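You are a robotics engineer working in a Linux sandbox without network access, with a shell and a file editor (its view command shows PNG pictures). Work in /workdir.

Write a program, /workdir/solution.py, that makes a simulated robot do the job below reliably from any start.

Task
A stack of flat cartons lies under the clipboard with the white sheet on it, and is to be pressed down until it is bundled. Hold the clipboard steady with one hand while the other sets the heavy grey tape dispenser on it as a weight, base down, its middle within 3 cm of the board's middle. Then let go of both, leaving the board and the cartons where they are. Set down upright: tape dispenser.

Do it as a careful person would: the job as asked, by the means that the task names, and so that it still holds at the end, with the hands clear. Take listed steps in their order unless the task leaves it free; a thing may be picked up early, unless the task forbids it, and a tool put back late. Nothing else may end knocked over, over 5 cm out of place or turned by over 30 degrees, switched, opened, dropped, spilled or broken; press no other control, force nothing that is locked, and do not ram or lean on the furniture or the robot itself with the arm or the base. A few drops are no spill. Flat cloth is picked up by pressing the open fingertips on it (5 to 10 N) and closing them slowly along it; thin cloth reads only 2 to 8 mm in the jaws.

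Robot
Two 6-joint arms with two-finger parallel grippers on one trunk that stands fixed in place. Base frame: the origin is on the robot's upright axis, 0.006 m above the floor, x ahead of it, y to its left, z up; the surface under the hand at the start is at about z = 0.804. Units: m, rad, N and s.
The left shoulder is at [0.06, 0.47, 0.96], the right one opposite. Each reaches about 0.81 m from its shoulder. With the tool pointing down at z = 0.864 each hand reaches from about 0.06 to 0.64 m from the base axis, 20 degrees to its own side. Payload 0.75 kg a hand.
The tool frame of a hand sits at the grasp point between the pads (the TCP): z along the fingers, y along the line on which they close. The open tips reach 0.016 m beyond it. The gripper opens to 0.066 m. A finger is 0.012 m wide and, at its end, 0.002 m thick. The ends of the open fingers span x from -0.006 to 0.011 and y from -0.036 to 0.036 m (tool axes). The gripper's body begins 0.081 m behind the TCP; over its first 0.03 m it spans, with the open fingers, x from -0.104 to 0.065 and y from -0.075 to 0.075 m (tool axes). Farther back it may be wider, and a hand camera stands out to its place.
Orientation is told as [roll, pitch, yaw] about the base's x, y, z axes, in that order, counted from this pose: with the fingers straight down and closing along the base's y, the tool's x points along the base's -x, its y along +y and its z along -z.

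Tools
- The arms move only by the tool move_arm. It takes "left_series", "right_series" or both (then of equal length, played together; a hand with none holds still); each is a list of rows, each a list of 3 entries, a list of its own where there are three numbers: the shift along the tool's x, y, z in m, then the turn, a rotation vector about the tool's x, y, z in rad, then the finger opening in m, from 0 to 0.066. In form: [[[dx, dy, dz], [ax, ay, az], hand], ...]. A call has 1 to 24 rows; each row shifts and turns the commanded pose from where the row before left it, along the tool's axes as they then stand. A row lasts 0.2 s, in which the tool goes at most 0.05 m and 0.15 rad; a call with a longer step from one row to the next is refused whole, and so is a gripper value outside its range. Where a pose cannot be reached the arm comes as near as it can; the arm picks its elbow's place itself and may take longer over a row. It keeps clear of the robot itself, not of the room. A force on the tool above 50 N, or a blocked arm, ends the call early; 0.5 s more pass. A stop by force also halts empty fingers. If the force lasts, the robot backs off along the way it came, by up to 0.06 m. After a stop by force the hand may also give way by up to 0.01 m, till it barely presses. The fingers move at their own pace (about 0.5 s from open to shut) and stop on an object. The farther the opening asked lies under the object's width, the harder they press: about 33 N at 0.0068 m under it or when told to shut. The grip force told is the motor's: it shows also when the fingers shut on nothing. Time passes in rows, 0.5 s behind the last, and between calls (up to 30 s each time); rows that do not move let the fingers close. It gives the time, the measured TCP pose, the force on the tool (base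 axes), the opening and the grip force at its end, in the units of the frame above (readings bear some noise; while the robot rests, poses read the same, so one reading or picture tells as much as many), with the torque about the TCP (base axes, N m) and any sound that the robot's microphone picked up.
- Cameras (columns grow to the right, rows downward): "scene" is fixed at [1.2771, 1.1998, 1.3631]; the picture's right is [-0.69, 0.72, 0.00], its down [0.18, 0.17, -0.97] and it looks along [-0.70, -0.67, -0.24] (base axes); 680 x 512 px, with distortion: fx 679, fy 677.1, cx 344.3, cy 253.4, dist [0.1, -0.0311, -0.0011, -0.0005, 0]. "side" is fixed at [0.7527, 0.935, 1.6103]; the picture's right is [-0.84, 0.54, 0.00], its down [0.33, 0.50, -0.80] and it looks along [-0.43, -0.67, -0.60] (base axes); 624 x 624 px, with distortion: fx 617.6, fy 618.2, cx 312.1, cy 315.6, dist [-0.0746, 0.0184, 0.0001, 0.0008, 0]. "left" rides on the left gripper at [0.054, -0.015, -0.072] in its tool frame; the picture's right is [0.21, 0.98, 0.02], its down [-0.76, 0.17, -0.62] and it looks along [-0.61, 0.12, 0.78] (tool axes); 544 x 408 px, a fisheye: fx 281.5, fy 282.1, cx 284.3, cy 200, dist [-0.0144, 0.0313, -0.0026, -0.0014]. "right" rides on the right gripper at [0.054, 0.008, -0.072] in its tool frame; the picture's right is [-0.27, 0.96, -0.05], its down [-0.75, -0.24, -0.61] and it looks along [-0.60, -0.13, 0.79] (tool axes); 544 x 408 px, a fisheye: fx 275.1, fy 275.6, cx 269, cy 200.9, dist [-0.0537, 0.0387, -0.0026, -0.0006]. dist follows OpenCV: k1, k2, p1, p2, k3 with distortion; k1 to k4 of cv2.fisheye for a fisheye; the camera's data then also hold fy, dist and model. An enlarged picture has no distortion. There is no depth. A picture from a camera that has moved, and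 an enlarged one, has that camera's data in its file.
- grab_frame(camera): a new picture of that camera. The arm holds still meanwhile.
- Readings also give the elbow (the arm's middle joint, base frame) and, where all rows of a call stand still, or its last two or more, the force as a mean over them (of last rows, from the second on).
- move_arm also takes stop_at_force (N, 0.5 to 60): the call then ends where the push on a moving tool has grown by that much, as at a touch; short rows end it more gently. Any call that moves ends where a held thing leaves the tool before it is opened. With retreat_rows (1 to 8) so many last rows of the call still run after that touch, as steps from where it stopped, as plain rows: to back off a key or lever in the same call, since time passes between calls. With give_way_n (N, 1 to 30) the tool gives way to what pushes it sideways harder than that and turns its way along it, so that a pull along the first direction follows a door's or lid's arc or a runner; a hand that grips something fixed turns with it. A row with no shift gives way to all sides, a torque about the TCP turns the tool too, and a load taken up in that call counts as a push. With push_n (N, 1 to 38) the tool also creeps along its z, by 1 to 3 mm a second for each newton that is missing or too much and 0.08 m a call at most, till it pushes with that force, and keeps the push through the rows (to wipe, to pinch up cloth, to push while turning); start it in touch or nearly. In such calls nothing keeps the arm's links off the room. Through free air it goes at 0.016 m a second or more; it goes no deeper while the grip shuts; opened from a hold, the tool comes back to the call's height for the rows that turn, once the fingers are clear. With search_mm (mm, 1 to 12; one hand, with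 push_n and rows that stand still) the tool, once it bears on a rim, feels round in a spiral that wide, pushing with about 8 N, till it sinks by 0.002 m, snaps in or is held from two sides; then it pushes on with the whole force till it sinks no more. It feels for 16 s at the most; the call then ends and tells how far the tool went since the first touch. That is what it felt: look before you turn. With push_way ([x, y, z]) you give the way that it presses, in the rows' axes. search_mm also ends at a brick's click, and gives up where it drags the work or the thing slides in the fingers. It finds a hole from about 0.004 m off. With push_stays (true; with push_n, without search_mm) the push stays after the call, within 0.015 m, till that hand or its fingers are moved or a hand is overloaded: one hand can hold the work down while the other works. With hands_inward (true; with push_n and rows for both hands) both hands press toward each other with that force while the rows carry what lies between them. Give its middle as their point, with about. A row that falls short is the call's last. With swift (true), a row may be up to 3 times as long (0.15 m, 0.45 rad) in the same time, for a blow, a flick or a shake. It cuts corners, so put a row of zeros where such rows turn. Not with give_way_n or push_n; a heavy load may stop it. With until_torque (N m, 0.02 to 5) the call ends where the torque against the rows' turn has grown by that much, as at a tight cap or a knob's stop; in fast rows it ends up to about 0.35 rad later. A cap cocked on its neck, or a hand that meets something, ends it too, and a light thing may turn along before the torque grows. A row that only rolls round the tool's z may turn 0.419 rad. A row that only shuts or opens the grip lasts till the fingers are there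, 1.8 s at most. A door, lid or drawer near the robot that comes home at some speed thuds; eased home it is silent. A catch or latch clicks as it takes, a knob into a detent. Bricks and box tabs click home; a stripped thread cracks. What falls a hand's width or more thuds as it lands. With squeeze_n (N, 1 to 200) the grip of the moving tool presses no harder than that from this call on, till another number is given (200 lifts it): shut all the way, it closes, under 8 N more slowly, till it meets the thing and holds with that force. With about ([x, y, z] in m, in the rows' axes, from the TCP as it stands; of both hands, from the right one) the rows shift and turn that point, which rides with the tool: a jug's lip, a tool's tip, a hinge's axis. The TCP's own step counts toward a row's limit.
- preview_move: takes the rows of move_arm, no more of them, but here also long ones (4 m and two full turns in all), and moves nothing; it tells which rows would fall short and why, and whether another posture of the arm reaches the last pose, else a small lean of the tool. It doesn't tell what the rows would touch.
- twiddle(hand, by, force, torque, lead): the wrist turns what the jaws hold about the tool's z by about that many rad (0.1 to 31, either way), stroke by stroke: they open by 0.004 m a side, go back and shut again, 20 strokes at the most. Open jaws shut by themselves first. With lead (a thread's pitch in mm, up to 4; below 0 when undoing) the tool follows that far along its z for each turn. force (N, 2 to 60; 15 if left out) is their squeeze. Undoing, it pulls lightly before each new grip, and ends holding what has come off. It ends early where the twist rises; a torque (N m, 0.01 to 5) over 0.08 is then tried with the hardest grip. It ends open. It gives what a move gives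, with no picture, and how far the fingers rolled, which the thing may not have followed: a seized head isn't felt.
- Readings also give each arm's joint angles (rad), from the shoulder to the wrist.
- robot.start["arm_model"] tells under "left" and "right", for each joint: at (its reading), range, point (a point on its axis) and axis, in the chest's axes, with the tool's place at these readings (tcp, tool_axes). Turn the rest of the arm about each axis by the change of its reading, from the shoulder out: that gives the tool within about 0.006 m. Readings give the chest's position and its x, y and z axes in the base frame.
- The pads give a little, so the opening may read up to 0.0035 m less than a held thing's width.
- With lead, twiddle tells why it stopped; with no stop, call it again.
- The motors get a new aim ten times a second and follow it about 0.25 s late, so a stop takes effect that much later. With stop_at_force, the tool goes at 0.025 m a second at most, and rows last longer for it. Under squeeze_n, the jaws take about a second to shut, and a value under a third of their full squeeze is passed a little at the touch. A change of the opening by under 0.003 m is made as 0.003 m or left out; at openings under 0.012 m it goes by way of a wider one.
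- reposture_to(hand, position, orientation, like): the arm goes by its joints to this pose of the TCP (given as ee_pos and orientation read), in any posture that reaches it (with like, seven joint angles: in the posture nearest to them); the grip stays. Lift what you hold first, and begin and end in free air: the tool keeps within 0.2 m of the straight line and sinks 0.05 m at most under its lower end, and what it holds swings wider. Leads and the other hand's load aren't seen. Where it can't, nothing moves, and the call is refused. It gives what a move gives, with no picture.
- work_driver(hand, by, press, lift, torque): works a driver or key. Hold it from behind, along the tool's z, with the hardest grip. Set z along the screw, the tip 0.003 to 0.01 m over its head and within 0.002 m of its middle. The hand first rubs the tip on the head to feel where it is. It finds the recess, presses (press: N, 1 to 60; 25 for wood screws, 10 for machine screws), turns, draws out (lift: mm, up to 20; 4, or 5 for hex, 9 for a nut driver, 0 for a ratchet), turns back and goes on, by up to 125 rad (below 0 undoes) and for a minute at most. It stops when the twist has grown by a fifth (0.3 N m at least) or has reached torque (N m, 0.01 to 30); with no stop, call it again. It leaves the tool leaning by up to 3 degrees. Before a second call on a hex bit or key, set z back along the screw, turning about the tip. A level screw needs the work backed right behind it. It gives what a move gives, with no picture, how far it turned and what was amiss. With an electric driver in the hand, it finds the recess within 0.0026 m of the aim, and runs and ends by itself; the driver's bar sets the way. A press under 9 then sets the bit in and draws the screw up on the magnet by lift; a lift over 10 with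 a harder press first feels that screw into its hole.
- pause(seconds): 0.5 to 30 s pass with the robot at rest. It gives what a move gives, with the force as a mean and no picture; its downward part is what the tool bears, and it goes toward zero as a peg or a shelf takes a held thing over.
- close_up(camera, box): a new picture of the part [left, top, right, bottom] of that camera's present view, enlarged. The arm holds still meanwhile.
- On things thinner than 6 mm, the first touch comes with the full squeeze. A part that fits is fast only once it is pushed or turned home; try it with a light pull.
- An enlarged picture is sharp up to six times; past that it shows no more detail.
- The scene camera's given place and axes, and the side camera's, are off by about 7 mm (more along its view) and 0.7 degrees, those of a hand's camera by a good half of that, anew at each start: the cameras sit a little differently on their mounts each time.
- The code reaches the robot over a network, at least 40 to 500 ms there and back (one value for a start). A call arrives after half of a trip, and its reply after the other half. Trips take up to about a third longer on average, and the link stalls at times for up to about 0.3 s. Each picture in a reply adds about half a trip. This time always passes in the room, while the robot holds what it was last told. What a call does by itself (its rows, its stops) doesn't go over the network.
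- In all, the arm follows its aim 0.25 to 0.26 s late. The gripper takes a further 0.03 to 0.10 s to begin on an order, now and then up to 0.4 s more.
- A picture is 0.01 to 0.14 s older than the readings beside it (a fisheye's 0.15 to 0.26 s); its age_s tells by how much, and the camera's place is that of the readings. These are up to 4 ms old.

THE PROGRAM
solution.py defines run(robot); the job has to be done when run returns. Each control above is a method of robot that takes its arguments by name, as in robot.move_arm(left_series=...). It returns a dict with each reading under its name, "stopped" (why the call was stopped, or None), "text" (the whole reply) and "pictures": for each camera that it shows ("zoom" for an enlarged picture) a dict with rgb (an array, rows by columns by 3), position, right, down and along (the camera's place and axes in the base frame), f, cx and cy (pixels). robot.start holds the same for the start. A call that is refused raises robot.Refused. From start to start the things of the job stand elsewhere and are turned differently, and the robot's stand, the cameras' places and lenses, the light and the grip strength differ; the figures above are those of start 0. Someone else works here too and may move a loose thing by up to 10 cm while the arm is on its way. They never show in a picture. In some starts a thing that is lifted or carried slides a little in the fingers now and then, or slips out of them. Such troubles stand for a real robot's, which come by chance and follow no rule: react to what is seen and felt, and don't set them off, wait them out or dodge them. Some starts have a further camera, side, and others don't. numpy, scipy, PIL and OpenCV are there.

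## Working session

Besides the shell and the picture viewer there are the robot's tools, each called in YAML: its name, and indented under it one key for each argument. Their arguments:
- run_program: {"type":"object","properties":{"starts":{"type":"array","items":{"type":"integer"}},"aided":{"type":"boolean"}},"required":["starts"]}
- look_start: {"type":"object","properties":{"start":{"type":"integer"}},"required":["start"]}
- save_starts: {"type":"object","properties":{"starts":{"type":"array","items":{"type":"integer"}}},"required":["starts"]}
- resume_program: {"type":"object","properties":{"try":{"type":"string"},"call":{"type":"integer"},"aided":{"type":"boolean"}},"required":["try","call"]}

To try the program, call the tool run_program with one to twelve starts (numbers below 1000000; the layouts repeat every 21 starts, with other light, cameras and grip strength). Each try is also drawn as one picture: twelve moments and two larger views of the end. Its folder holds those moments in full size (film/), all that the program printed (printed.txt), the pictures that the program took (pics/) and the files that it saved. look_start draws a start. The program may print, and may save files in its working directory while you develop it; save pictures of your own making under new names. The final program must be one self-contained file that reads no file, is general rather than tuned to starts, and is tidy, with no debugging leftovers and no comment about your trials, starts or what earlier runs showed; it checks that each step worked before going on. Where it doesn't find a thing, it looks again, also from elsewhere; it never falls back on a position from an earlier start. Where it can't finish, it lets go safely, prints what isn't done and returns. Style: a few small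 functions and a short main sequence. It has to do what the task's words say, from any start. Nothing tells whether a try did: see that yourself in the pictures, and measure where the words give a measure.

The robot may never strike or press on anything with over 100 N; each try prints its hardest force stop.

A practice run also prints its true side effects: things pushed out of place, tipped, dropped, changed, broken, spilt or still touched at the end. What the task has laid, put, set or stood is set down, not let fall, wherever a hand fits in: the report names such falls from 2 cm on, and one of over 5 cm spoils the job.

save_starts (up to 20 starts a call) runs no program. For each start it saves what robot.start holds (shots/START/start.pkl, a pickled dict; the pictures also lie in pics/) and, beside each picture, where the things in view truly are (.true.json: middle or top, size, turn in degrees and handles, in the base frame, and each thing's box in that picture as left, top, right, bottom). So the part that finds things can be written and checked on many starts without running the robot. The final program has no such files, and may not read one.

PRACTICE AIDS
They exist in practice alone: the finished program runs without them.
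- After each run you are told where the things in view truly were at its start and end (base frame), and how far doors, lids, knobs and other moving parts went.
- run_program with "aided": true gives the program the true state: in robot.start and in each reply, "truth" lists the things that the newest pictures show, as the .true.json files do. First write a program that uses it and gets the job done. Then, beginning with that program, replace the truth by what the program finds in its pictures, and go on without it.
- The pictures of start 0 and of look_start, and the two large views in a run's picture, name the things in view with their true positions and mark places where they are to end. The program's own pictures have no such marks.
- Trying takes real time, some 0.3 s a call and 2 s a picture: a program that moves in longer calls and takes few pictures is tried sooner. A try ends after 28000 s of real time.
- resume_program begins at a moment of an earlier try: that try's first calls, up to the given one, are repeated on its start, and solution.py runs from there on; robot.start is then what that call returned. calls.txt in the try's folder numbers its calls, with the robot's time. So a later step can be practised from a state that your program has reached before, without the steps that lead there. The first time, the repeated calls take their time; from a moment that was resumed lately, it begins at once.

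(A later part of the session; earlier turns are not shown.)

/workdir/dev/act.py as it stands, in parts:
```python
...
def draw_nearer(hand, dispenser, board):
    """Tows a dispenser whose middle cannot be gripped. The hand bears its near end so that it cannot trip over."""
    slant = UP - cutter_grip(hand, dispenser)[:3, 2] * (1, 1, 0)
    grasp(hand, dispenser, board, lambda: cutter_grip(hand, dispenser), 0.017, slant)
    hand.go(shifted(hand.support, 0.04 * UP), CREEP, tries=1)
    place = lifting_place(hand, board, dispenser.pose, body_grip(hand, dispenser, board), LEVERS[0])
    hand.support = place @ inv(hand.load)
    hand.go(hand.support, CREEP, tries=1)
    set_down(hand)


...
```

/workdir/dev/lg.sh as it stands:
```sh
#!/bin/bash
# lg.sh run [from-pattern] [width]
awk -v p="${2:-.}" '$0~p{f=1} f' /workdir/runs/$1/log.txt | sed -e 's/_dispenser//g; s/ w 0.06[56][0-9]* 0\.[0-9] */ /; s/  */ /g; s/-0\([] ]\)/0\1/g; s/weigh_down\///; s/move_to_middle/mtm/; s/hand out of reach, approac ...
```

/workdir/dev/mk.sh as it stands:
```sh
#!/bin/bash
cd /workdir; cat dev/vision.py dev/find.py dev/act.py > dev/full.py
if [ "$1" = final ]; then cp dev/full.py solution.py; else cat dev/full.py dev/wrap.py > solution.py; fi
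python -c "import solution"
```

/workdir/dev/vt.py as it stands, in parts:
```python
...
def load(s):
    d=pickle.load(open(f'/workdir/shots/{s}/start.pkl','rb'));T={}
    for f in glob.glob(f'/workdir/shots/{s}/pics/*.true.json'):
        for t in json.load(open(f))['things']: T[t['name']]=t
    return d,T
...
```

```bash
cd /workdir && cat dev/vision.py dev/find.py
```

```text
"""Hold the clipboard by a corner and set the tape dispenser on its middle.

Things are found by fitting the outlines of simple solid models to the pictures. The same
fit tells where a hand truly is, since the joint readings are millimetres and degrees off.
"""
import contextlib
import itertools

import cv2
import numpy as np
from numpy.linalg import inv, norm
from scipy.spatial import ConvexHull
from scipy.spatial.transform import Rotation

UP = np.array([0.0, 0.0, 1.0])
DOWN = np.diag([-1.0, 1.0, -1.0])  # tool axes with the fingers straight down


# ---------------------------------------------------------------- geometry

def frame(position=(0, 0, 0), axes=np.eye(3)):
    matrix = np.eye(4)
    matrix[:3, :3], matrix[:3, 3] = axes, position
    return matrix


def apply(matrix, points):
    return np.asarray(points) @ matrix[:3, :3].T + matrix[:3, 3]


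def turn(vector):
    return Rotation.from_rotvec(vector).as_matrix()


def nudged(matrix, change):
    """A frame shifted, turned about its own origin and, given a seventh number, resized."""
    axes = turn(change[3:6]) @ matrix[:3, :3] * np.exp(np.sum(change[6:]))
    return frame(matrix[:3, 3] + change[:3], axes)


def shifted(matrix, shift):
    return frame(matrix[:3, 3] + shift, matrix[:3, :3])


def between(start, end):
    """The shift and turn that nudge one frame onto another."""
    return np.r_[end[:3, 3] - start[:3, 3], Rotation.from_matrix(end[:3, :3] @ inv(start[:3, :3])).as_rotvec()]


def way(yaw):
    return np.array([np.cos(yaw), np.sin(yaw), 0.0])


def yaw_of(vector):
    return np.arctan2(vector[1], vector[0])


def tool_pose(position, yaw, tilt, roll=0.0):
    """The fingers raised from straight down by a tilt toward a heading, and rolled about their line."""
    return frame(position, turn(yaw * UP) @ turn((0, -tilt, 0)) @ DOWN @ turn(roll * UP))


def corners_of(half):
    return [(x * half[0], y * half[1], 0) for x in (1, -1) for y in (1, -1)]


# ---------------------------------------------------------------- shapes, in mm at nominal size

PAPER, TAPE, GREY, FINGER, OTHER, PAD, CLIP = range(1, 8)
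BRIGHT, YELLOW = 0, 1
SHEET = np.array([0.297, 0.210])
BOARD_HALF = np.array([0.160, 0.114])
DISPENSER_HALF = np.array([0.075, 0.029])
STACK, TAPE_HEIGHT = 0.096, 0.060  # of the sheet above the desk, and of the tape above the base
STANDING = [0.02, 0.02, 0, 0, 0, 0.2, 0]  # the spread of a thing that rests on a known level
BALL = np.array([v / norm(v) for v in itertools.product((-1.0, 0.0, 1.0), repeat=3) if any(v)])


def solid(colour, corners, rounding=0.0):
    points = np.array(corners, float)[:, None] + (rounding * BALL if rounding else 0.0)
    return colour, ConvexHull(points.reshape(-1, 3) / 1000)


def slab(colour, profile, sides, rounding=0.0):
    return solid(colour, [(x, y, z) for x, z in profile for y in sides], rounding)


def dispenser_shape():
    """Origin in the middle of the base, x from the cutter to the roll."""
    roll = [(29 + 32 * np.cos(a), 40.2 + 32 * np.sin(a)) for a in np.radians(range(0, 360, 15))]
    walls = ([(-71.2, 3), (-71.2, 52.6), (-61.5, 52.6), (-52, 35), (-52, 3)],
             [(-71.2, 3), (-45, 27.6), (-5, 33.2), (72, 3)],
             [(-5, 3), (-5, 33.2), (27.5, 46.2), (38.4, 48.5), (64.2, 34.2), (72, 24), (72, 3)])
    return ([slab(TAPE, roll, (-9.7, 9.7)),
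             slab(TAPE, [(24, 71.9), (24, 71.7), (-66, 56.5), (-66, 56.3)], (-9.7, 9.7)),
             slab(GREY, itertools.product((-71.6, -62), (3, 53.5)), (-20, 20), 2),
             slab(GREY, itertools.product((-70, 72), (1, 18)), (-22, 22)),
             slab(GREY, [(64, 1), (64, 34), (70, 34), (73, 1)], (-22, 22))]
            + [slab(GREY, wall, (22 * side, 26 * side), 3) for wall in walls for side in (1, -1)])


def clipboard_shape():
    """Origin in the middle of the board at the level of the sheet, x toward the clip."""
    return [slab(PAPER, itertools.product((-153.6, 142.6), (-2.5, 0)), (-104.6, 104.6)),
            slab(OTHER, itertools.product((-160, 160), (-6, -3)), (-114, 114)),
            slab(CLIP, [(112, 0), (135, 13), (152, 13), (156, -3)], (-54, 54))]


def fingers_shape(opening):
    """In the tool frame: the tapered tips, their inner faces, and the rest with room to spare."""
    face = [(-1.3, 0, 16), (8.7, 0, 16), (-19.4, 5, -35), (18.8, 5, -35)]
    tip = face + [(x, 1.7 if z > 0 else 24, z) for x, _, z in face]
    pad = face + [(x, y - 0.05, z) for x, y, z in face]
    rest = [*itertools.product((-20, 20), (4, 25), [-33]), *itertools.product((-24, 29), (6, 34), (-45, -85))]
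    return [solid(colour, [(x, side * (opening * 500 + y), z) for x, y, z in corners])
            for colour, corners in ((FINGER, tip), (PAD, pad), (OTHER, rest)) for side in (1, -1)]


CLIPBOARD, DISPENSER = clipboard_shape(), dispenser_shape()


# ---------------------------------------------------------------- fitting shapes to pictures

class Guess:
    """A frame that is known to within a spread (3 shifts, 3 turns, size), and its fitted change."""

    def __init__(self, prior, spread=np.zeros(7), shape=()):
        self.prior, self.spread, self.shape = prior, np.array(spread, float), shape
        self.change = np.zeros(7)

    @property
    def pose(self):
        return nudged(self.prior, self.change)

    @property
    def size(self):
        return norm(self.pose[:3, 0])


class View(Guess):
    """A picture, taken by a camera that sits at `mount` in the guessed frame."""

    def __init__(self, picture, prior, spread, mount=np.eye(4), shape=()):
        super().__init__(prior, np.r_[np.repeat(spread, 3), 0], shape)
        self.picture, self.mount = picture, mount
        self.lens = np.array([[picture["f"], 0, picture["cx"]],
                              [0, picture.get("fy", picture["f"]), picture["cy"]], [0, 0, 1]])
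        self.bend = np.array(picture.get("dist", np.zeros(5)), float)
        self.fisheye = picture.get("model") == "fisheye"
        red, green, blue = cv2.split(cv2.GaussianBlur(picture["rgb"].astype(np.float32), (0, 0), 0.9))
        self.tones = cv2.merge([(red + green + blue) / 3, (red + 3 * green) / 4 - blue, green - red])

    @property
    def camera(self):
        return self.pose @ self.mount

    def pixels(self, points):
        """Where points in the camera's frame fall in the picture."""
        radius = np.hypot(points[:, 0], points[:, 1]) + 1e-12
        angle = np.arctan2(radius, points[:, 2])
        out = angle if self.fisheye else np.tan(np.minimum(angle, 1.2))
        terms = self.bend[3::-1] if self.fisheye else self.bend[1::-1]
        out = out * np.polyval([*terms, 1], np.minimum(out, 1.2) ** 2)
        return points[:, :2] * (out / radius)[:, None] @ self.lens[:2, :2] + self.lens[:2, 2]

    def rays(self, pixels):
        undistort = cv2.fisheye.undistortPoints if self.fisheye else cv2.undistortPoints
        flat = undistort(np.array(pixels, float).reshape(-1, 1, 2), self.lens, self.bend)[:, 0]
        return np.c_[flat, np.ones(len(flat))] @ self.camera[:3, :3].T

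    def shows(self, pixels):
        inside = np.all((pixels > 4) & (pixels < np.array(self.tones.shape[1::-1]) - 5), axis=1)
        return inside & (norm(pixels - self.lens[:2, 2], axis=1) < 0.98 * self.lens[0, 0])

    def sample(self, pixels):
        """Brightness, yellowness and greenness on a grid of pixels."""
        return cv2.remap(self.tones, pixels.astype(np.float32), None, cv2.INTER_LINEAR,
                         borderMode=cv2.BORDER_REPLICATE)

    def tone_at(self, grid, tone):
        """One tone on a grid of points in the room, and zero where they are out of the picture."""
        pixels = self.pixels(apply(inv(self.camera), grid.reshape(-1, 3)))
        return self.sample(pixels.reshape(*grid.shape[:2], 2))[..., tone] * self.shows(pixels).reshape(grid.shape[:2])


def camera_of(picture):
    return frame(picture["position"], Rotation.from_matrix(
        np.transpose([picture["right"], picture["down"], picture["along"]])).as_matrix())


def colours_seen(view, things, rays):
    """The colour of the first solid that each ray from the camera meets."""
    nearest, seen = np.full(len(rays), np.inf), np.zeros(len(rays), int)
    for thing in things:
        into = inv(thing.pose) @ view.camera
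        for colour, hull in thing.shape:
            slope = rays @ (hull.equations[:, :3] @ into[:3, :3]).T + 1e-15
            depth = -(hull.equations @ into[:, 3]) / slope
            enter = np.where(slope < 0, depth, 0).max(axis=1)
            hit = enter < np.minimum(nearest, np.where(slope > 0, depth, np.inf).min(axis=1))
            nearest[hit], seen[hit] = enter[hit], colour
    return seen


def rim(hull, eye, spacing):
    """Points on a solid's outline as seen from the eye, and their outward directions."""
    facing = hull.equations @ [*eye, 1] > 0
    face, corner = np.nonzero(facing[:, None] & ~facing[hull.neighbors])
    a, b = (hull.points[hull.simplices[face, (corner + k) % 3]] - eye for k in (1, 2))
    out = np.cross(a, b)
    arcs = np.r_[0, np.cumsum(np.arctan2(norm(out, axis=1), np.sum(a * b, axis=1)))]
    part, edge = np.modf(np.interp(np.arange(spacing / 2, arcs[-1], spacing), arcs, range(len(arcs))))
    a, b, out = (v[edge.astype(int)] for v in (a, b, out))
    share = part * norm(a, axis=1) / (part * norm(a, axis=1) + (1 - part) * norm(b, axis=1))
    rays = a + (b - a) * share[:, None]
    out *= (np.sign(out @ (eye - hull.points.mean(axis=0))) * norm(rays, axis=1) / norm(out, axis=1))[:, None]
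    return eye + rays, out


class Outline:
    """The visible edges of one thing in one view, and where the picture has them."""

    def __init__(self, view, thing, things, wanted):
        self.view, self.thing = view, thing
        to_camera, pixel = inv(view.camera) @ thing.pose, 1 / view.lens[0, 0]
        rims = [(colour, *rim(hull, inv(to_camera)[:3, 3], 4 * pixel)) for colour, hull in thing.shape
                if colour in wanted]
        colours = np.concatenate([np.full(len(points), colour) for colour, points, _ in rims])
        points, out = (np.vstack([entry[k] for entry in rims]) for k in (1, 2))
        inner, outer = (apply(to_camera, points + k * pixel * out) for k in (-1.0, 2.5))
        keep = (view.shows(view.pixels(outer)) & (colours_seen(view, [view, *things], inner) == colours)
                & (colours_seen(view, [view, *things], outer) != colours))
        across = view.pixels(outer[keep]) - view.pixels(inner[keep])
        self.points, self.colours, self.across = points[keep], colours[keep], across / norm(across, axis=1)[:, None]

    def pixels(self):
        return self.view.pixels(apply(inv(self.view.camera) @ self.thing.pose, self.points))

    def contrast(self, pixels, gap):
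        """How much the picture looks like each point's kind of edge at a row of pixels."""
        inner, outer = (self.view.sample(pixels + k * self.across[:, None]) for k in (-gap, gap))
        level = np.mean(inner[..., 0] + outer[..., 0], axis=1, keepdims=True) / 2 + 10
        bright, yellow, green = np.moveaxis(inner - outer, 2, 0) / level
        change = np.sqrt(bright ** 2 + (3 * green) ** 2)
        colours = self.colours[:, None]
        return np.select([colours == PAPER, colours == TAPE, colours == GREY],
                         [bright / 0.3, yellow / 0.1, (change + 0.3 * bright + green) / 0.2], change / 0.2)

    def match_whole(self, reach):
        """Finds the one shift in the picture that suits the whole outline best."""
        steps = np.arange(-reach, reach + 1, 4.0)
        shifts = np.array(list(itertools.product(steps, steps)))
        score = np.tanh(self.contrast(self.pixels()[:, None] + shifts, 5) / 3).mean(axis=0)
        self.targets = self.pixels() + shifts[np.argmax(score * (1 - 0.15 * norm(shifts, axis=1) / reach))]
        self.weights = np.ones(len(self.points))

    def match_points(self, reach):
        """Finds for each point the best edge across the outline."""
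        steps = np.linspace(-reach, reach, 49)
        pixels = self.pixels()[:, None] + steps[:, None] * self.across[:, None]
        contrast = self.contrast(pixels, 1.2)
        peaks = np.pad((contrast[:, 1:-1] >= contrast[:, 2:]) & (contrast[:, 1:-1] > contrast[:, :-2]), ((0, 0), (1, 1)))
        strength = np.tanh(np.maximum(contrast, 0)) * peaks
        best = range(len(pixels)), np.argmax(strength * np.exp(-(steps / reach) ** 2), axis=1)
        self.targets, self.weights = pixels[best], strength[best]

    def misses(self):
        return np.sum((self.pixels() - self.targets) * self.across, axis=1)


def adjust(outlines, guesses, tolerance):
    """One robust Gauss-Newton step on all that is free in the guesses."""
    free = [(guess, k) for guess in guesses for k in np.flatnonzero(guess.spread)]
    misses = [outline.misses() for outline in outlines]
    slopes = []
    for guess, k in free:
        guess.change[k] += 1e-5
        slopes.append(np.concatenate([o.misses() - miss if guess in (o.view, o.thing) else 0 * miss
                                      for o, miss in zip(outlines, misses)]) * guess.spread[k] / 1e-5)
        guess.change[k] -= 1e-5
    slopes, misses = np.array(slopes), np.concatenate(misses)
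    weights = np.concatenate([o.weights for o in outlines]) ** 2 / (tolerance ** 2 + misses ** 2) / 4
    strain = np.array([guess.change[k] / guess.spread[k] for guess, k in free])
    steps = np.linalg.solve(slopes * weights @ slopes.T + np.eye(len(free)), slopes * weights @ misses + strain)
    for (guess, k), step in zip(free, steps):
        guess.change[k] -= step * guess.spread[k]


def fit(views, things, search=60, hiding=()):
    """Fits things and views to each other. Gives the share of each outline that lies on an edge."""
    outlines = []
    for stage, reach in enumerate((search, 24, 16, 12, 8, 6, 4, 3, 3)):
        wanted = (PAPER, TAPE, FINGER, PAD) + ((GREY,) if reach < 16 else ())
        outlines = [Outline(view, thing, [*things, *hiding], wanted) for view in views for thing in things]
        outlines = [outline for outline in outlines if len(outline.points) >= 12]
        if not outlines:
            break
        for outline in outlines:
            (outline.match_points if stage else outline.match_whole)(reach)
        for _ in range(3):
            adjust(outlines, [*views, *things], min(reach, 24) / 4)
    shares = np.zeros((len(views), len(things)))
    for o in outlines:
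        shares[views.index(o.view), things.index(o.thing)] = np.mean((abs(o.misses()) < 1.5) & (o.weights > 0.4))
    return shares


def best_fit(views, things, tries, search=60, hiding=()):
    """The best of several fits, begun at scattered places within the spreads."""
    guesses, dice, results = [*views, *things], np.random.default_rng(0), []
    for attempt in range(tries):
        for guess in guesses:
            guess.change = dice.normal(size=7) * guess.spread * (attempt > 0)
        shares = fit(views, things, search, hiding)
        strain = sum(np.sum((guess.change / (guess.spread + 1e-12)) ** 2) for guess in guesses)
        results.append((shares.sum() - 0.004 * strain, shares, [guess.change for guess in guesses]))
    _, shares, changes = max(results, key=lambda result: result[0])
    for guess, change in zip(guesses, changes):
        guess.change = change
    return shares



# ---------------------------------------------------------------- finding things

def patches(views, tone, size, heights, cell):
    """Yields frames in which a level rectangle of that size stands out by a tone, the best first."""
    grid = np.mgrid[-0.3:1.0:cell, -1.3:1.3:cell, 0:1].T[0]
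    span = np.arange(-round(0.8 * size[0] / cell), round(0.8 * size[0] / cell) + 1) * cell
    best, where = np.zeros(grid.shape[:2]), np.zeros((*grid.shape[:2], 2))
    for height in heights:
        plan = np.float32(sum(view.tone_at(grid + height * UP, tone) for view in views))
        for yaw in np.radians(range(0, 180, 10)):
            x, y = (np.add.outer(span * np.sin(a), span * np.cos(a)) for a in (yaw, yaw + np.pi / 2))
            beyond = np.array([x - size[0] / 2, -x - size[0] / 2, y - size[1] / 2, -y - size[1] / 2])
            parts = [beyond.max(axis=0) <= 0, *((beyond > 0) & (beyond.max(axis=0) < 3 * cell))]
            inside, *sides = (cv2.filter2D(plan, -1, np.float32(part / part.sum())) for part in parts)
            score = inside - np.max(sides, axis=0)
            where[score > best] = height, yaw
            best = np.maximum(best, score)
    while best.any():
        peak = np.unravel_index(np.argmax(best), best.shape)
        yield frame(grid[peak] + where[peak][0] * UP, turn(where[peak][1] * UP))
        best[norm(grid - grid[peak], axis=2) < size[0] / 2] = 0


def standing_out(view, things, half, colours, tone):
    """By what share of its brightness one part of the first thing exceeds another in a tone."""
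    grid = apply(things[0].pose, np.mgrid[-0.85:0.86:0.05, -0.8:0.81:0.1, 0:1].T[0] * [*half, 0])
    grid = np.vstack([grid, grid + TAPE_HEIGHT * UP]) if TAPE in colours else grid
    bright, tones = (view.tone_at(grid, kind).ravel() for kind in (BRIGHT, tone))
    seen = colours_seen(view, [view, *things], apply(inv(view.camera), grid.reshape(-1, 3))) * (bright > 0)
    first, second = (seen == colour for colour in colours)
    if not first.any() or not second.any():
        return 0.0
    return (np.median(tones[first]) - np.median(tones[second])) / (np.median(bright[first]) + 10)


def spot_board(views):
    """The white sheet that has a clip on one end, if three views agree on it."""
    found = []
    for place in itertools.islice(patches(views, BRIGHT, SHEET, np.arange(0.7, 1.0, 0.02), 0.01), 3):
        for yaw in np.radians((0, 90, 180, 270)):
            board = Guess(place @ frame(axes=turn(yaw * UP)), [0.03, 0.03, 0.03, 0, 0, 0.1, 0.05], CLIPBOARD)
            shares = best_fit(views, [board], 2, 40)[:, 0]
            clips = np.array([standing_out(view, [board], BOARD_HALF, (PAPER, CLIP), BRIGHT) for view in views])
            if np.sum(shares > 0.85) >= 3 and np.sum(shares * clips > 0.2) >= 2:
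                found.append((shares ** 2 @ (1 + clips), board))
    return max(found, key=lambda entry: entry[0])[1] if found else None


def spot_dispenser(views, board):
    """The likeliest place of the dispenser, on the desk or on the board, going by its yellow tape."""
    found, heights = [], apply(board.pose, [(0, 0, TAPE_HEIGHT - STACK), (0, 0, TAPE_HEIGHT)])[:, 2]
    for place in itertools.islice(patches(views, YELLOW, (0.12, 0.02), heights, 0.005), 4):
        for yaw in (0, np.pi):
            prior = place @ frame(axes=board.size * turn(yaw * UP)) @ frame(-TAPE_HEIGHT * UP)
            dispenser = Guess(prior, STANDING, DISPENSER)
            shares = best_fit(views, [dispenser], 3, 16, [board])[:, 0]
            shares *= [standing_out(view, [dispenser, board], DISPENSER_HALF, (TAPE, GREY), YELLOW) > 0.14
                       for view in views]
            if shares.max() > 0.75:
                found.append((shares @ shares, dispenser))
    return max(found, key=lambda entry: entry[0])[1] if found else None
```

```bash
cd /workdir && cat dev/wrap.py && cat dev/sm.py && ls . runs 2>/dev/null | head -30
```

```text
# ======================= development wrapper
import pickle, traceback, sys
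_run, _LOG, _T, _OUT = run, [], {}, []
_NO_SIDE = False
def _say(*a): _OUT.append(' '.join(str(x) for x in a))
def _r(v, k=1000, n=1): return '[' + ' '.join(f'{x:.{n}f}' for x in np.ravel(v) * k) + ']'
def _e(v): return _r(v[:3]) + _r(v[3:6], 57.3)
def _truth():
    o = ''
    for n in ('tape dispenser', 'clipboard'):
        t = _T.get(n)
        if t:
            s = f" {n[0].upper()}{_r(t['centre'], 1000, 0)} y{t['yaw']} t{t['tilt']}"
            if _T.get(n + 's') != s: o += s
            _T[n + 's'] = s
    return o
def _where():
    names = [f.name for f in traceback.extract_stack() if not f.name.startswith(('_', '<')) and f.name not in ('call', 'move_by', 'go', 'look')]
    return '/'.join(names[len(names) - names[::-1].index('run'):])[-34:]
class _Proxy:
    def __init__(self, robot):
        self.r, self.start, self.Refused = robot, dict(robot.start), robot.Refused; self.take(robot.start)
        self.start['pictures'] = dict(self.start.get('pictures') or {})
        if 'left' not in self.start['pictures'] or 'right' not in self.start['pictures']:
            for c in ('left', 'right', 'scene', 'side'):
                r = robot.grab_frame(camera=c); self.take(r); self.start['pictures'][c] = r['pictures'][c]
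        if _NO_SIDE: self.start['pictures'].pop('side', None)
    def take(self, r):
        for t in r.get('truth') or []: _T[t['name']] = t
    def __getattr__(self, name):
        def call(**kw):
            r = getattr(self.r, name)(**kw); self.take(r); _T['n'] = _T.get('n', 0) + 1
            return r
        return call
_move_by, _go, _best_fit = Hand.move_by, Hand.go, best_fit
def _mb(self, change, pace, **kw):
    try: return _move_by(self, change, pace, **kw)
    finally:
        r = self.reply; tg = getattr(self, '_tg', None); txt = r['text']
        snd = [l for l in txt.split('\n') if 'sound' in l.lower() or 'short' in l.lower()]
        _say(_T['n'], f"{r['time']:.0f}s", self.name[0], _where(), 'by', _r(change[:3], 1000, 0), 'at', _r(self.pose[:3, 3]), 'miss' + _e(between(tg, self.pose)) if tg is not None else '', 'lag', _r(between(self.command, self.reading)[:3], 1000, 0),
             'F', _r(r[self.name + '_force'], 1, 0), 'w', self.width, r[self.name + '_gripper_force'], r['stopped'] or '', snd or '', _truth())
        _LOG.append(('move', _T['n'], self.name, self.command, self.reading, self.error, {k: v for k, v in r.items() if k != 'pictures'}))
def _g(self, target, *a, **kw):
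    self._tg = target
    try: return _go(self, target, *a, **kw)
    finally: self._tg = None
def _bf(views, things, tries, search=60, hiding=()):
    sh = _best_fit(views, things, tries, search, hiding)
    if 'spot' not in _where() and things[0].shape in (CLIPBOARD, DISPENSER):
        _say('   FIT', _T.get('n'), _where(), _r(sh.T, 1, 2), 'views', *[_e(v.change) for v in views], 'things', *[_r(t.pose[:3, 3]) + f'y{np.degrees(yaw_of(t.pose[:3,0])):.1f} t{np.degrees(np.arccos(min(1, t.pose[2,2]/t.size))):.1f} s{t.size:.3f}' for t in things], _truth())
        pk = lambda t: (t.prior, t.spread, t.change, 'C' if t.shape is CLIPBOARD else 'D' if t.shape is DISPENSER else [(c, h.points) for c, h in t.shape])
        _LOG.append(('fit', _T.get('n'), _where(), [(v.picture, v.mount, pk(v)) for v in views], [pk(t) for t in things], [pk(t) for t in hiding], sh, {k: v for k, v in _T.items() if isinstance(v, dict)}, search))
    return sh
_swing = Hand.swing_to
def _sw(self, target, wrist):
    try: _swing(self, target, wrist)
    finally:
        r = self.reply
        _say(_T['n'], f"{r['time']:.0f}s", self.name[0], _where(), 'SWING at', _r(self.pose[:3, 3]), 'miss' + _e(between(target, self.pose)), r[self.name + '_joint angles'], r['stopped'] or '', _truth())
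        _LOG.append(('move', _T['n'], self.name, self.command, self.reading, self.error, {k: v for k, v in r.items() if k != 'pictures'}))
Hand.move_by, Hand.go, best_fit, Hand.swing_to = _mb, _g, _bf, _sw
def run(robot):
    try:
        p = _Proxy(robot); _say(_truth(), 's', _T['clipboard']['size'][1] / .32 if 'clipboard' in _T else '')
        _run(p)
    finally:
        open('log.txt', 'w').write('\n'.join(_OUT) + '\n'); pickle.dump(_LOG, open('log.pkl', 'wb'))
"""one line a run from the logs"""
import sys,re,glob,pickle,numpy as np
for pat in sys.argv[1:]:
  for d in sorted(glob.glob(f'/workdir/runs/{pat}*'),key=lambda d:int(d.split('start')[-1])):
    L=pickle.load(open(d+'/log.pkl','rb'));M=[e for e in L if e[0]=='move'];F=[e for e in L if e[0]=='fit']
    o=d.split('/')[-1]+f" L{int(d.split('start')[-1])%21} cams{len(F[0][3]) if F else 0} "
    if M:
        o+='Fmax %.0f/%.0f '%tuple(max([np.linalg.norm(e[6][s+'_force']) for e in M]) for s in('left','right'))
        C=[t for e in M for t in e[6].get('truth',[]) if t['name']=='clipboard'];D=[t for e in M for t in e[6].get('truth',[]) if t['name']=='tape dispenser']
        if C and D: o+='Ctilt %d Cmove %.0f Dtilt %d off %.0f '%(max(t['tilt'] for t in C),1000*np.linalg.norm(np.subtract(C[0]['centre'],C[-1]['centre'])),max(t['tilt'] for t in D),1000*np.linalg.norm(np.subtract(D[-1]['centre'],C[-1]['centre'])[:2]))
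    o+=' '.join(f[2].split('/')[-1][:2]+''.join(f'{min(9,int(x*10))}' for x in f[6][:,0]) for f in F)
    print(o,'OOR%d'%sum('out of reach' in e[6]['text'] for e in M),[e[6]['stopped'][:60] for e in M if e[6]['stopped']] or '')
.:
dev
pics
runs
shots
solution.py
start0

runs:
003_start22
004_start7
005_start7
006_start7
007_start1
007_start3
008_start1
009_start1
009_start20
010_start0
010_start16
010_start2
010_start20
010_start3
010_start7
011_start0
011_start11
011_start12
011_start17
011_start19
011_start4
```

```bash
cd /workdir && python - <<'E'
import json,glob
for s in (13,34):
    for f in sorted(glob.glob(f'shots/{s}/pics/*.true.json'))[:4]:
        d=json.load(open(f))
        print(s,f)
        print(json.dumps(d)[:1500])
E
```

```text
13 shots/13/pics/000_left.true.json
{"time_s": 0.0, "things": [{"name": "tape dispenser", "centre": [0.039, 0.99, 0.802], "size": [0.154, 0.06, 0.074], "yaw": -17.0, "tilt": 0, "foot_top_z": [0.765, 0.839], "box": [375, -63, 536, 100]}, {"name": "clipboard", "centre": [0.38, 0.878, 0.866], "size": [0.235, 0.329, 0.019], "yaw": -93.0, "tilt": 0, "foot_top_z": [0.857, 0.876], "box": [218, 92, 435, 306]}, {"name": "red jar lid", "centre": [0.076, 0.755, 0.866], "size": [0.044, 0.044, 0.023], "yaw": 64.0, "tilt": 0, "foot_top_z": [0.855, 0.877], "box": [244, -52, 296, -10]}, {"name": "white jar", "centre": [0.076, 0.755, 0.819], "size": [0.055, 0.055, 0.109], "yaw": 64.0, "tilt": 0, "foot_top_z": [0.765, 0.874], "box": [247, -40, 302, 2]}, {"name": "puzzle box", "centre": [0.38, 0.878, 0.801], "size": [0.175, 0.134, 0.072], "yaw": -93.0, "tilt": 0, "foot_top_z": [0.765, 0.837]}, {"name": "blue screen cloth", "centre": [-0.075, 0.753, 0.768], "corners": [[-0.003, 0.673, 0.768], [0.004, 0.829, 0.767], [-0.153, 0.838, 0.768], [-0.16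, 0.679, 0.768]], "top_z": 0.772, "own_corners": [[-0.153, 0.838, 0.768], [-0.16, 0.679, 0.768], [-0.003, 0.673, 0.768], [0.004, 0.829, 0.767]], "lies_open": 1.0, "box": [222, -99, 391, -39]}]}
13 shots/13/pics/000_right.true.json
{"time_s": 0.0, "things": [{"name": "tape dispenser", "centre": [0.039, 0.99, 0.802], "size": [0.154, 0.06, 0.074], "yaw": -17.0, "tilt": 0, "foot_top_z": [0.765, 0.839]}, {"name": "clipboard", "centre": [0.38, 0.878, 0.866], "size": [0.235, 0.329, 0.019], "yaw": -93.0, "tilt": 0, "foot_top_z": [0.857, 0.876]}, {"name": "red jar lid", "centre": [0.076, 0.755, 0.866], "size": [0.044, 0.044, 0.023], "yaw": 64.0, "tilt": 0, "foot_top_z": [0.855, 0.877]}, {"name": "white jar", "centre": [0.076, 0.755, 0.819], "size": [0.055, 0.055, 0.109], "yaw": 64.0, "tilt": 0, "foot_top_z": [0.765, 0.874]}, {"name": "puzzle box", "centre": [0.38, 0.878, 0.801], "size": [0.175, 0.134, 0.072], "yaw": -93.0, "tilt": 0, "foot_top_z": [0.765, 0.837]}, {"name": "blue screen cloth", "centre": [-0.075, 0.753, 0.768], "corners": [[-0.003, 0.673, 0.768], [0.004, 0.829, 0.767], [-0.153, 0.838, 0.768], [-0.16, 0.679, 0.768]], "top_z": 0.772, "own_corners": [[-0.153, 0.838, 0.768], [-0.16, 0.679, 0.768], [-0.003, 0.673, 0.768], [0.004, 0.829, 0.767]], "lies_open": 1.0}]}
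13 shots/13/pics/000_scene.true.json
{"time_s": 0.0, "things": [{"name": "tape dispenser", "centre": [0.039, 0.99, 0.802], "size": [0.154, 0.06, 0.074], "yaw": -17.0, "tilt": 0, "foot_top_z": [0.765, 0.839], "box": [76, 333, 146, 408]}, {"name": "clipboard", "centre": [0.38, 0.878, 0.866], "size": [0.235, 0.329, 0.019], "yaw": -93.0, "tilt": 0, "foot_top_z": [0.857, 0.876], "box": [105, 229, 223, 292]}, {"name": "red jar lid", "centre": [0.076, 0.755, 0.866], "size": [0.044, 0.044, 0.023], "yaw": 64.0, "tilt": 0, "foot_top_z": [0.855, 0.877], "box": [229, 288, 253, 309]}, {"name": "white jar", "centre": [0.076, 0.755, 0.819], "size": [0.055, 0.055, 0.109], "yaw": 64.0, "tilt": 0, "foot_top_z": [0.765, 0.874], "box": [228, 304, 258, 350]}, {"name": "puzzle box", "centre": [0.38, 0.878, 0.801], "size": [0.175, 0.134, 0.072], "yaw": -93.0, "tilt": 0, "foot_top_z": [0.765, 0.837], "box": [127, 279, 210, 309]}, {"name": "blue screen cloth", "centre": [-0.075, 0.753, 0.768], "corners": [[-0.003, 0.673, 0.768], [0.004, 0.829, 0.767], [-0.153, 0.838, 0.768], [-0.16, 0.679, 0.768]], "top_z": 0.772, "own_corners": [[-0.153, 0.838, 0.768], [-0.16, 0.679, 0.768], [-0.003, 0.673, 0.768], [0.004, 0.829, 0.767]], "lies_open": 1.0, "box": [211, 351, 317, 424]}]}
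13 shots/13/pics/000_side.true.json
{"time_s": 0.0, "things": [{"name": "tape dispenser", "centre": [0.039, 0.99, 0.802], "size": [0.154, 0.06, 0.074], "yaw": -17.0, "tilt": 0, "foot_top_z": [0.765, 0.839], "box": [508, 282, 545, 327]}, {"name": "clipboard", "centre": [0.38, 0.878, 0.866], "size": [0.235, 0.329, 0.019], "yaw": -93.0, "tilt": 0, "foot_top_z": [0.857, 0.876], "box": [426, 306, 536, 432]}, {"name": "red jar lid", "centre": [0.076, 0.755, 0.866], "size": [0.044, 0.044, 0.023], "yaw": 64.0, "tilt": 0, "foot_top_z": [0.855, 0.877], "box": [450, 269, 466, 283]}, {"name": "white jar", "centre": [0.076, 0.755, 0.819], "size": [0.055, 0.055, 0.109], "yaw": 64.0, "tilt": 0, "foot_top_z": [0.765, 0.874], "box": [443, 278, 464, 304]}, {"name": "puzzle box", "centre": [0.38, 0.878, 0.801], "size": [0.175, 0.134, 0.072], "yaw": -93.0, "tilt": 0, "foot_top_z": [0.765, 0.837]}, {"name": "blue screen cloth", "centre": [-0.075, 0.753, 0.768], "corners": [[-0.003, 0.673, 0.768], [0.004, 0.829, 0.767], [-0.153, 0.838, 0.768], [-0.16, 0.679, 0.768]], "top_z": 0.772, "own_corners": [[-0.153, 0.838, 0.768], [-0.16, 0.679, 0.768], [-0.003, 0.673, 0.768], [0.004, 0.829, 0.767]], "lies_open": 1.0, "box": [432, 250, 484, 290]}]}
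34 shots/34/pics/000_left.true.json
{"time_s": 0.0, "things": [{"name": "tape dispenser", "centre": [0.039, 0.99, 0.802], "size": [0.154, 0.06, 0.074], "yaw": -17.0, "tilt": 0, "foot_top_z": [0.765, 0.839], "box": [557, -5, 585, 40]}, {"name": "clipboard", "centre": [0.38, 0.878, 0.866], "size": [0.235, 0.329, 0.019], "yaw": -93.0, "tilt": 0, "foot_top_z": [0.857, 0.876], "box": [422, -5, 611, 232]}]}
34 shots/34/pics/000_right.true.json
{"time_s": 0.0, "things": [{"name": "tape dispenser", "centre": [0.039, 0.99, 0.802], "size": [0.154, 0.06, 0.074], "yaw": -17.0, "tilt": 0, "foot_top_z": [0.765, 0.839]}, {"name": "clipboard", "centre": [0.38, 0.878, 0.866], "size": [0.235, 0.329, 0.019], "yaw": -93.0, "tilt": 0, "foot_top_z": [0.857, 0.876]}]}
34 shots/34/pics/000_scene.true.json
{"time_s": 0.0, "things": [{"name": "tape dispenser", "centre": [0.039, 0.99, 0.802], "size": [0.154, 0.06, 0.074], "yaw": -17.0, "tilt": 0, "foot_top_z": [0.765, 0.839], "box": [509, 266, 542, 291]}, {"name": "clipboard", "centre": [0.38, 0.878, 0.866], "size": [0.235, 0.329, 0.019], "yaw": -93.0, "tilt": 0, "foot_top_z": [0.857, 0.876], "box": [516, 272, 671, 314]}]}
34 shots/34/pics/000_side.true.json
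{"time_s": 0.0, "things": [{"name": "tape dispenser", "centre": [0.039, 0.99, 0.802], "size": [0.154, 0.06, 0.074], "yaw": -17.0, "tilt": 0, "foot_top_z": [0.765, 0.839], "box": [488, 327, 527, 372]}, {"name": "clipboard", "centre": [0.38, 0.878, 0.866], "size": [0.235, 0.329, 0.019], "yaw": -93.0, "tilt": 0, "foot_top_z": [0.857, 0.876], "box": [397, 348, 514, 473]}]}
```

```bash
cd /workdir && python - <<'E'
import pickle,numpy as np
for s in (0,13,34,15,7):
    d=pickle.load(open(f'shots/{s}/start.pkl','rb'))
    print(s,d['chest position'],d['chest axes'],[ (k,d['arm_model'][k]['joints'][0]['point'] if isinstance(d['arm_model'][k],dict) and 'joints' in d['arm_model'][k] else str(d['arm_model'][k])[:200]) for k in ('left','right')], d['left_ee_pos'], d['right_ee_pos'])
E
cat dev/dn.sh; dev/dn.sh 025_start15 | cut -c1-220 | head -60
```

```text
0 [0.0, 0.0, 0.9601] [[1.0, -0.0003, 0.0], [0.0003, 1.0, 0.0], [0.0, 0.0, 1.0]] [('left', "{'at': [-0.75363, 0.04503, 0.00017, 1.47829, -0.00035, 1.65562, -0.75363], 'range': [[-3.05433, 3.05433], [-1.81514, 1.22173], [0.0, 0.0], [0.03491, 3.10669], [-3.05433, 3.05433], [-1.8326, 2.19911], "), ('right', "{'at': [1.04947, 0.24278, 0.0, 1.18106, -0.00105, 1.72857, 1.04859], 'range': [[-3.05433, 3.05433], [-1.81514, 1.22173], [0.0, 0.0], [0.03491, 3.10669], [-3.05433, 3.05433], [-1.8326, 2.19911], [-3.05")] [0.3263, 0.7198, 1.0716] [0.2717, -0.1022, 1.081]
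13 [-0.0001, 0.0, 0.96] [[1.0, 0.0, 0.0], [0.0, 1.0, 0.0], [0.0, 0.0, 1.0]] [('left', "{'at': [-1.24791, 0.0171, 0.0, 1.45508, -0.00017, 1.68808, -1.24826], 'range': [[-3.05433, 3.05433], [-1.81514, 1.22173], [0.0, 0.0], [0.03491, 3.10669], [-3.05433, 3.05433], [-1.8326, 2.19911], [-3.0"), ('right', "{'at': [0.00035, -0.06964, 0.0, 1.73137, -0.00052, 1.48929, 0.00244], 'range': [[-3.05433, 3.05433], [-1.81514, 1.22173], [0.0, 0.0], [0.03491, 3.10669], [-3.05433, 3.05433], [-1.8326, 2.19911], [-3.0")] [0.174, 0.8109, 1.089] [0.3954, -0.4701, 1.0365]
34 [-0.0001, 0.0, 0.9599] [[1.0, 0.0, 0.0], [0.0, 1.0, 0.0], [0.0, 0.0, 1.0]] [('left', "{'at': [0.1953, -0.09146, 0.0, 1.42436, 0.00297, 1.81898, 0.19565], 'range': [[-3.05433, 3.05433], [-1.81514, 1.22173], [0.0, 0.0], [0.03491, 3.10669], [-3.05433, 3.05433], [-1.8326, 2.19911], [-3.054"), ('right', "{'at': [0.00017, -0.06946, 0.0, 1.73137, -0.00052, 1.48929, 0.00244], 'range': [[-3.05433, 3.05433], [-1.81514, 1.22173], [0.0, 0.0], [0.03491, 3.10669], [-3.05433, 3.05433], [-1.8326, 2.19911], [-3.0")] [0.3754, 0.4071, 1.1349] [0.3954, -0.47, 1.0365]
15 [-0.0001, 0.0, 0.9602] [[1.0, 0.0, 0.0], [0.0, 1.0, 0.0], [0.0, 0.0, 1.0]] [('left', "{'at': [0.93323, 0.4379, 0.0, 1.02451, 0.00105, 1.69489, 0.93131], 'range': [[-3.05433, 3.05433], [-1.81514, 1.22173], [0.0, 0.0], [0.03491, 3.10669], [-3.05433, 3.05433], [-1.8326, 2.19911], [-3.0543"), ('right', "{'at': [0.70756, 0.12357, 0.0, 1.40918, 0.0, 1.62211, 0.70529], 'range': [[-3.05433, 3.05433], [-1.81514, 1.22173], [0.0, 0.0], [0.03491, 3.10669], [-3.05433, 3.05433], [-1.8326, 2.19911], [-3.05433, ")] [0.3433, 0.0872, 1.0393] [0.359, -0.2145, 1.0621]
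7 [0.0, -0.0001, 0.9601] [[1.0, -0.0003, 0.0], [0.0003, 1.0, 0.0], [0.0, 0.0, 1.0]] [('left', "{'at': [0.87144, 0.10559, 0.0, 1.37375, 0.00017, 1.67744, 0.87109], 'range': [[-3.05433, 3.05433], [-1.81514, 1.22173], [0.0, 0.0], [0.03491, 3.10669], [-3.05433, 3.05433], [-1.8326, 2.19911], [-3.054"), ('right', "{'at': [1.05366, 0.29077, 0.0, 1.10026, 0.00087, 1.76558, 1.05348], 'range': [[-3.05433, 3.05433], [-1.81514, 1.22173], [0.0, 0.0], [0.03491, 3.10669], [-3.05433, 3.05433], [-1.8326, 2.19911], [-3.054")] [0.3089, 0.174, 1.0797] [0.275, -0.0917, 1.0841]
for r in "$@"; do echo $r; /workdir/dev/lg.sh $r 'draw_nearer' 260 | grep  'draw_nearer by\|nearer/grasp/grip\|nearer/set_down/' | sed 's/stopped in row//;s/(left hand)//;s/miss\[[^]]*\]\[[^]]*\]//;s/draw_nearer/dn/;s/ C\[.*//' | head -24; done
025_start15
31 82s l dn/grasp/grip by [0 0 0] at [564.9 227.1 773.5] lag [0 0 4] F [-3 3 6] w 0.016 33.2 T[555 147 753] y-109.0 t0
32 86s l dn by [0 0 40] at [555.1 231.2 780.1]  lag [-9 4 -30] F [7 -2 -15] w 0.0158 32.3 T[543 154 757] y-112.0 t3
33 90s l dn by [-11 1 -7] at [544.3 232.1 775.9]  lag [-9 4 -27] F [20 -10 -14] w 0.0157 32.8 T[541 151 755] y-105.0 t1
39 98s l n/dn/set_down/loosen/grip by [0 0 0] at [552.9 226.6 772.5] lag [0 -1 4] F [-2 1 5] w 0.0295 0.1
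60 146s l dn/grasp/grip by [0 0 0] at [559.0 220.6 772.8] lag [0 -2 2] F [-14 7 4] w 0.0162 32.8 T[553 141 754] y-109.0 t1
61 149s l dn by [0 0 40] at [548.8 226.5 778.8]  lag [-10 4 -32] F [-1 0 -16] w 0.0158 33.1 T[539 149 757] y-112.0 t4
62 153s l dn by [-11 -1 -6] at [540.7 226.1 775.9]  lag [-8 5 -29] F [20 -10 -14] w 0.0157 32.9 T[540 146 756] y-105.0 t4
69 163s l n/dn/set_down/loosen/grip by [0 0 0] at [550.1 218.8 769.4] lag [2 -3 7] F [-3 1 8] w 0.0295 0.1 T[548 137 753] y-106.0 t0
```

```bash
cd /workdir && sed -i 's/body_grip(hand, dispenser, board), LEVERS\[0\])/body_grip(hand, dispenser, board), LEVERS[1])/' dev/act.py && grep -n 'LEVERS' dev/act.py && dev/mk.sh && echo ok
```

```text
8:LEVERS = (0.53, 0.505, 0.48)  # level distances from a shoulder to its palm at which to try lifting
354:    place = lifting_place(hand, board, dispenser.pose, body_grip(hand, dispenser, board), LEVERS[1])
370:    for lever in LEVERS:
ok
```

run_program:
  starts: [15,16,19]
  aided: true

```text
start 15: the program ran to its end; ended at 286 s after 116 calls; force stops 0; side effects: none; picture: runs/026_start15/film.png
truly, at the start (base frame, m): tape dispenser middle [0.551, 0.149, 0.753], turned -106.0 degrees; clipboard middle [0.525, -0.114, 0.814], turned 174.0 degrees; puzzle box middle [0.525, -0.114, 0.752], turned 174.0 degrees; left mouse button middle [0.51, -0.356, 0.738], slid to -0.0 (shut 0.0, open 0.001); computer mouse middle [0.488, -0.37, 0.735], turned -90.0 degrees; mouse wheel middle [0.514, -0.37, 0.74], turned to 0.0 degrees (shut 0.0, open 360.0); right mouse button middle [0.511, -0.384, 0.739], slid to -0.0 (shut 0.0, open 0.001); blue screen cloth middle [0.428, 0.319, 0.722], its own corners [[0.511, 0.388, 0.722], [0.363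, 0.401, 0.721], [0.35, 0.255, 0.721], [0.496, 0.241, 0.721]], 100% lying open; second binder clip lever middle [0.443, -0.49, 0.741], turned to -0.0 degrees (shut 0.0, open 38.0); binder clip middle [0.443, -0.484, 0.731], turned 0.0 degrees; black dish middle [0.462, -0.491, 0.739], turned 174.0 degrees; first binder clip lever middle [0.482, -0.492, 0.741], turned to -0.0 degrees (shut 0.0, open 38.0); binder clip middle [0.483, -0.498, 0.731], turned -178.0 degrees
truly, at the end (base frame, m): tape dispenser middle [0.526, -0.113, 0.844], turned -53.0 degrees; clipboard middle [0.525, -0.114, 0.814], turned 174.0 degrees; computer mouse middle [0.488, -0.37, 0.735], turned -90.0 degrees; left mouse button middle [0.51, -0.356, 0.738], slid to -0.0 (shut 0.0, open 0.001); mouse wheel middle [0.514, -0.37, 0.74], turned to 0.0 degrees (shut 0.0, open 360.0); right mouse button middle [0.511, -0.384, 0.739], slid to -0.0 (shut 0.0, open 0.001); puzzle box middle [0.525, -0.114, 0.752], turned 174.0 degrees; binder clip middle [0.443, -0.484, 0.731], turned 0.0 degrees; black dish middle [0.462, -0.491, 0.739], turned 174.0 degrees; first binder clip lever middle [0.482, -0.492, 0.741], turned to -0.0 degrees (shut 0.0, open 38.0); binder clip middle [0.483, -0.498, 0.731], turned -178.0 degrees; keyboard esc key middle [0.204, -0.414, 0.655], slid to -0.0 (shut 0.0, open 0.003); keyboard tick key middle [0.18, -0.411, 0.654], slid to -0.0 (shut 0.0, open 0.003); keyboard f one key middle [0.199, -0.451, 0.655], slid to -0.0 (shut 0.0, open 0.003); keyboard one key middle [0.178, -0.429, 0.654], slid to -0.0 (shut 0.0, open 0.003); keyboard tab key middle [0.162, -0.413, 0.652], slid to -0.0 (shut 0.0, open 0.003)
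truly, parts that move: left mouse button slides from 0 (shut) to 1 (open) mm: -0 at the start, -0 to -0 on the way, -0 at the end; mouse wheel turns from 0 (shut) to 360 (open) degrees: 0 at the start, 0 to 0 on the way, 0 at the end; right mouse button slides from 0 (shut) to 1 (open) mm: -0 at the start, -0 to -0 on the way, -0 at the end; second binder clip lever turns from 0 (shut) to 38 (open) degrees: -0 at the start, -0 to -0 on the way, -0 at the end; first binder clip lever turns from 0 (shut) to 38 (open) degrees: -0 at the start, -0 to -0 on the way, -0 at the end; keyboard esc key slides from 0 (shut) to 3 (open) mm: -0 at the start, -0 to -0 on the way, -0 at the end; keyboard tick key slides from 0 (shut) to 3 (open) mm: -0 at the start, -0 to -0 on the way, -0 at the end; keyboard f one key slides from 0 (shut) to 3 (open) mm: -0 at the start, -0 to -0 on the way, -0 at the end
Starting over: the fingers did not get round the dispenser
Done: the dispenser stands 1 mm from the board's middle.

start 16: the program ran to its end; ended at 228 s after 91 calls; force stops 0; side effects: none; picture: runs/026_start16/film.png
truly, at the start (base frame, m): tape dispenser middle [0.662, 0.179, 0.825], turned -91.0 degrees; clipboard middle [0.546, -0.051, 0.891], turned 175.0 degrees; puzzle box middle [0.546, -0.051, 0.824], turned 175.0 degrees; computer mouse middle [0.455, -0.316, 0.806], turned -111.0 degrees; left mouse button middle [0.483, -0.31, 0.81], slid to -0.0 (shut 0.0, open 0.001); mouse wheel middle [0.481, -0.326, 0.811], turned to 0.0 degrees (shut 0.0, open 360.0); right mouse button middle [0.473, -0.338, 0.81], slid to -0.0 (shut 0.0, open 0.001); coiled handset cord middle [0.556, 0.55, 0.802]; blue screen cloth middle [0.435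, 0.415, 0.791], its own corners [[0.524, 0.491, 0.792], [0.364, 0.503, 0.791], [0.351, 0.344, 0.791], [0.509, 0.332, 0.791]], 100% lying open; keyboard esc key middle [0.204, -0.381, 0.72], slid to -0.0 (shut 0.0, open 0.004); keyboard tick key middle [0.178, -0.378, 0.718], slid to -0.0 (shut 0.0, open 0.004)
truly, at the end (base frame, m): tape dispenser middle [0.549, -0.05, 0.923], turned -46.0 degrees; clipboard middle [0.547, -0.052, 0.891], turned 175.0 degrees; computer mouse middle [0.455, -0.316, 0.806], turned -111.0 degrees; left mouse button middle [0.483, -0.31, 0.81], slid to -0.0 (shut 0.0, open 0.001); mouse wheel middle [0.481, -0.326, 0.811], turned to 0.0 degrees (shut 0.0, open 360.0); right mouse button middle [0.473, -0.338, 0.81], slid to -0.0 (shut 0.0, open 0.001); puzzle box middle [0.547, -0.052, 0.824], turned 175.0 degrees; black dish middle [0.484, -0.46, 0.81], turned 175.0 degrees; first binder clip lever middle [0.506, -0.461, 0.812], turned to -0.0 degrees (shut 0.0, open 38.0); binder clip middle [0.506, -0.467, 0.802], turned -177.0 degrees; keyboard esc key middle [0.204, -0.381, 0.72], slid to -0.0 (shut 0.0, open 0.004); keyboard tick key middle [0.178, -0.378, 0.718], slid to -0.0 (shut 0.0, open 0.004); keyboard f one key middle [0.199, -0.42, 0.72], slid to -0.0 (shut 0.0, open 0.004); keyboard one key middle [0.176, -0.397, 0.718], slid to -0.0 (shut 0.0, open 0.004); keyboard tab key middle [0.158, -0.38, 0.717], slid to -0.0 (shut 0.0, open 0.004); keyboard f two key middle [0.197, -0.44, 0.72], slid to -0.0 (shut 0.0, open 0.004)
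truly, parts that move: left mouse button slides from 0 (shut) to 1 (open) mm: -0 at the start, -0 to -0 on the way, -0 at the end; mouse wheel turns from 0 (shut) to 360 (open) degrees: 0 at the start, 0 to 0 on the way, 0 at the end; right mouse button slides from 0 (shut) to 1 (open) mm: -0 at the start, -0 to -0 on the way, -0 at the end; keyboard esc key slides from 0 (shut) to 4 (open) mm: -0 at the start, -0 to -0 on the way, -0 at the end; keyboard tick key slides from 0 (shut) to 4 (open) mm: -0 at the start, -0 to -0 on the way, -0 at the end; keyboard f one key slides from 0 (shut) to 4 (open) mm: -0 at the start, -0 to -0 on the way, -0 at the end; keyboard one key slides from 0 (shut) to 4 (open) mm: -0 at the start, -0 to -0 on the way, -0 at the end; keyboard f two key slides from 0 (shut) to 4 (open) mm: -0 at the start, -0 to -0 on the way, -0 at the end
Done: the dispenser stands 3 mm from the board's middle.

start 19: the program ran to its end; ended at 213 s after 95 calls; force stops 0; side effects: none; picture: runs/026_start19/film.png
truly, at the start (base frame, m): tape dispenser middle [0.596, 0.143, 0.754], turned -107.0 degrees; clipboard middle [0.522, -0.073, 0.814], turned 177.0 degrees; puzzle box middle [0.522, -0.073, 0.753], turned 177.0 degrees; computer mouse middle [0.525, -0.327, 0.737], turned -121.0 degrees; left mouse button middle [0.551, -0.326, 0.74], slid to -0.0 (shut 0.0, open 0.001); right mouse button middle [0.536, -0.35, 0.74], slid to -0.0 (shut 0.0, open 0.001); second binder clip lever middle [0.456, -0.446, 0.742], turned to -0.0 degrees (shut 0.0, open 38.0); red jar lid middle [0.652, -0.364, 0.813], turned 79.0 degrees
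truly, at the end (base frame, m): tape dispenser middle [0.524, -0.074, 0.843], turned -50.0 degrees; clipboard middle [0.522, -0.073, 0.814], turned 177.0 degrees; computer mouse middle [0.525, -0.327, 0.737], turned -121.0 degrees; right mouse button middle [0.536, -0.35, 0.74], slid to -0.0 (shut 0.0, open 0.001); left mouse button middle [0.551, -0.326, 0.74], slid to -0.0 (shut 0.0, open 0.001); mouse wheel middle [0.546, -0.34, 0.741], turned to 0.0 degrees (shut 0.0, open 360.0); second binder clip lever middle [0.456, -0.446, 0.742], turned to -0.0 degrees (shut 0.0, open 38.0); puzzle box middle [0.522, -0.073, 0.753], turned 177.0 degrees; binder clip middle [0.456, -0.441, 0.732], turned 3.0 degrees; black dish middle [0.475, -0.447, 0.74], turned 177.0 degrees; first binder clip lever middle [0.495, -0.447, 0.742], turned to -0.0 degrees (shut 0.0, open 38.0); binder clip middle [0.496, -0.453, 0.732], turned -175.0 degrees; red jar lid middle [0.652, -0.364, 0.813], turned 79.0 degrees; white jar middle [0.652, -0.364, 0.77], turned 79.0 degrees; keyboard esc key middle [0.218, -0.382, 0.658], slid to -0.0 (shut 0.0, open 0.003); keyboard tick key middle [0.195, -0.379, 0.656], slid to -0.0 (shut 0.0, open 0.003)
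truly, parts that move: left mouse button slides from 0 (shut) to 1 (open) mm: -0 at the start, -0 to -0 on the way, -0 at the end; right mouse button slides from 0 (shut) to 1 (open) mm: -0 at the start, -0 to -0 on the way, -0 at the end; second binder clip lever turns from 0 (shut) to 38 (open) degrees: -0 at the start, -0 to -0 on the way, -0 at the end; first binder clip lever turns from 0 (shut) to 38 (open) degrees: -0 at the start, -0 to -0 on the way, -0 at the end; keyboard esc key slides from 0 (shut) to 3 (open) mm: -0 at the start, -0 to -0 on the way, -0 at the end; keyboard tick key slides from 0 (shut) to 3 (open) mm: -0 at the start, -0 to -0 on the way, -0 at the end; keyboard f one key slides from 0 (shut) to 3 (open) mm: -0 at the start, -0 to -0 on the way, -0 at the end; mouse wheel turns from 0 (shut) to 360 (open) degrees: 0 at the start, 0 to 0 on the way, 0 at the end
Done: the dispenser stands 1 mm from the board's middle.
```

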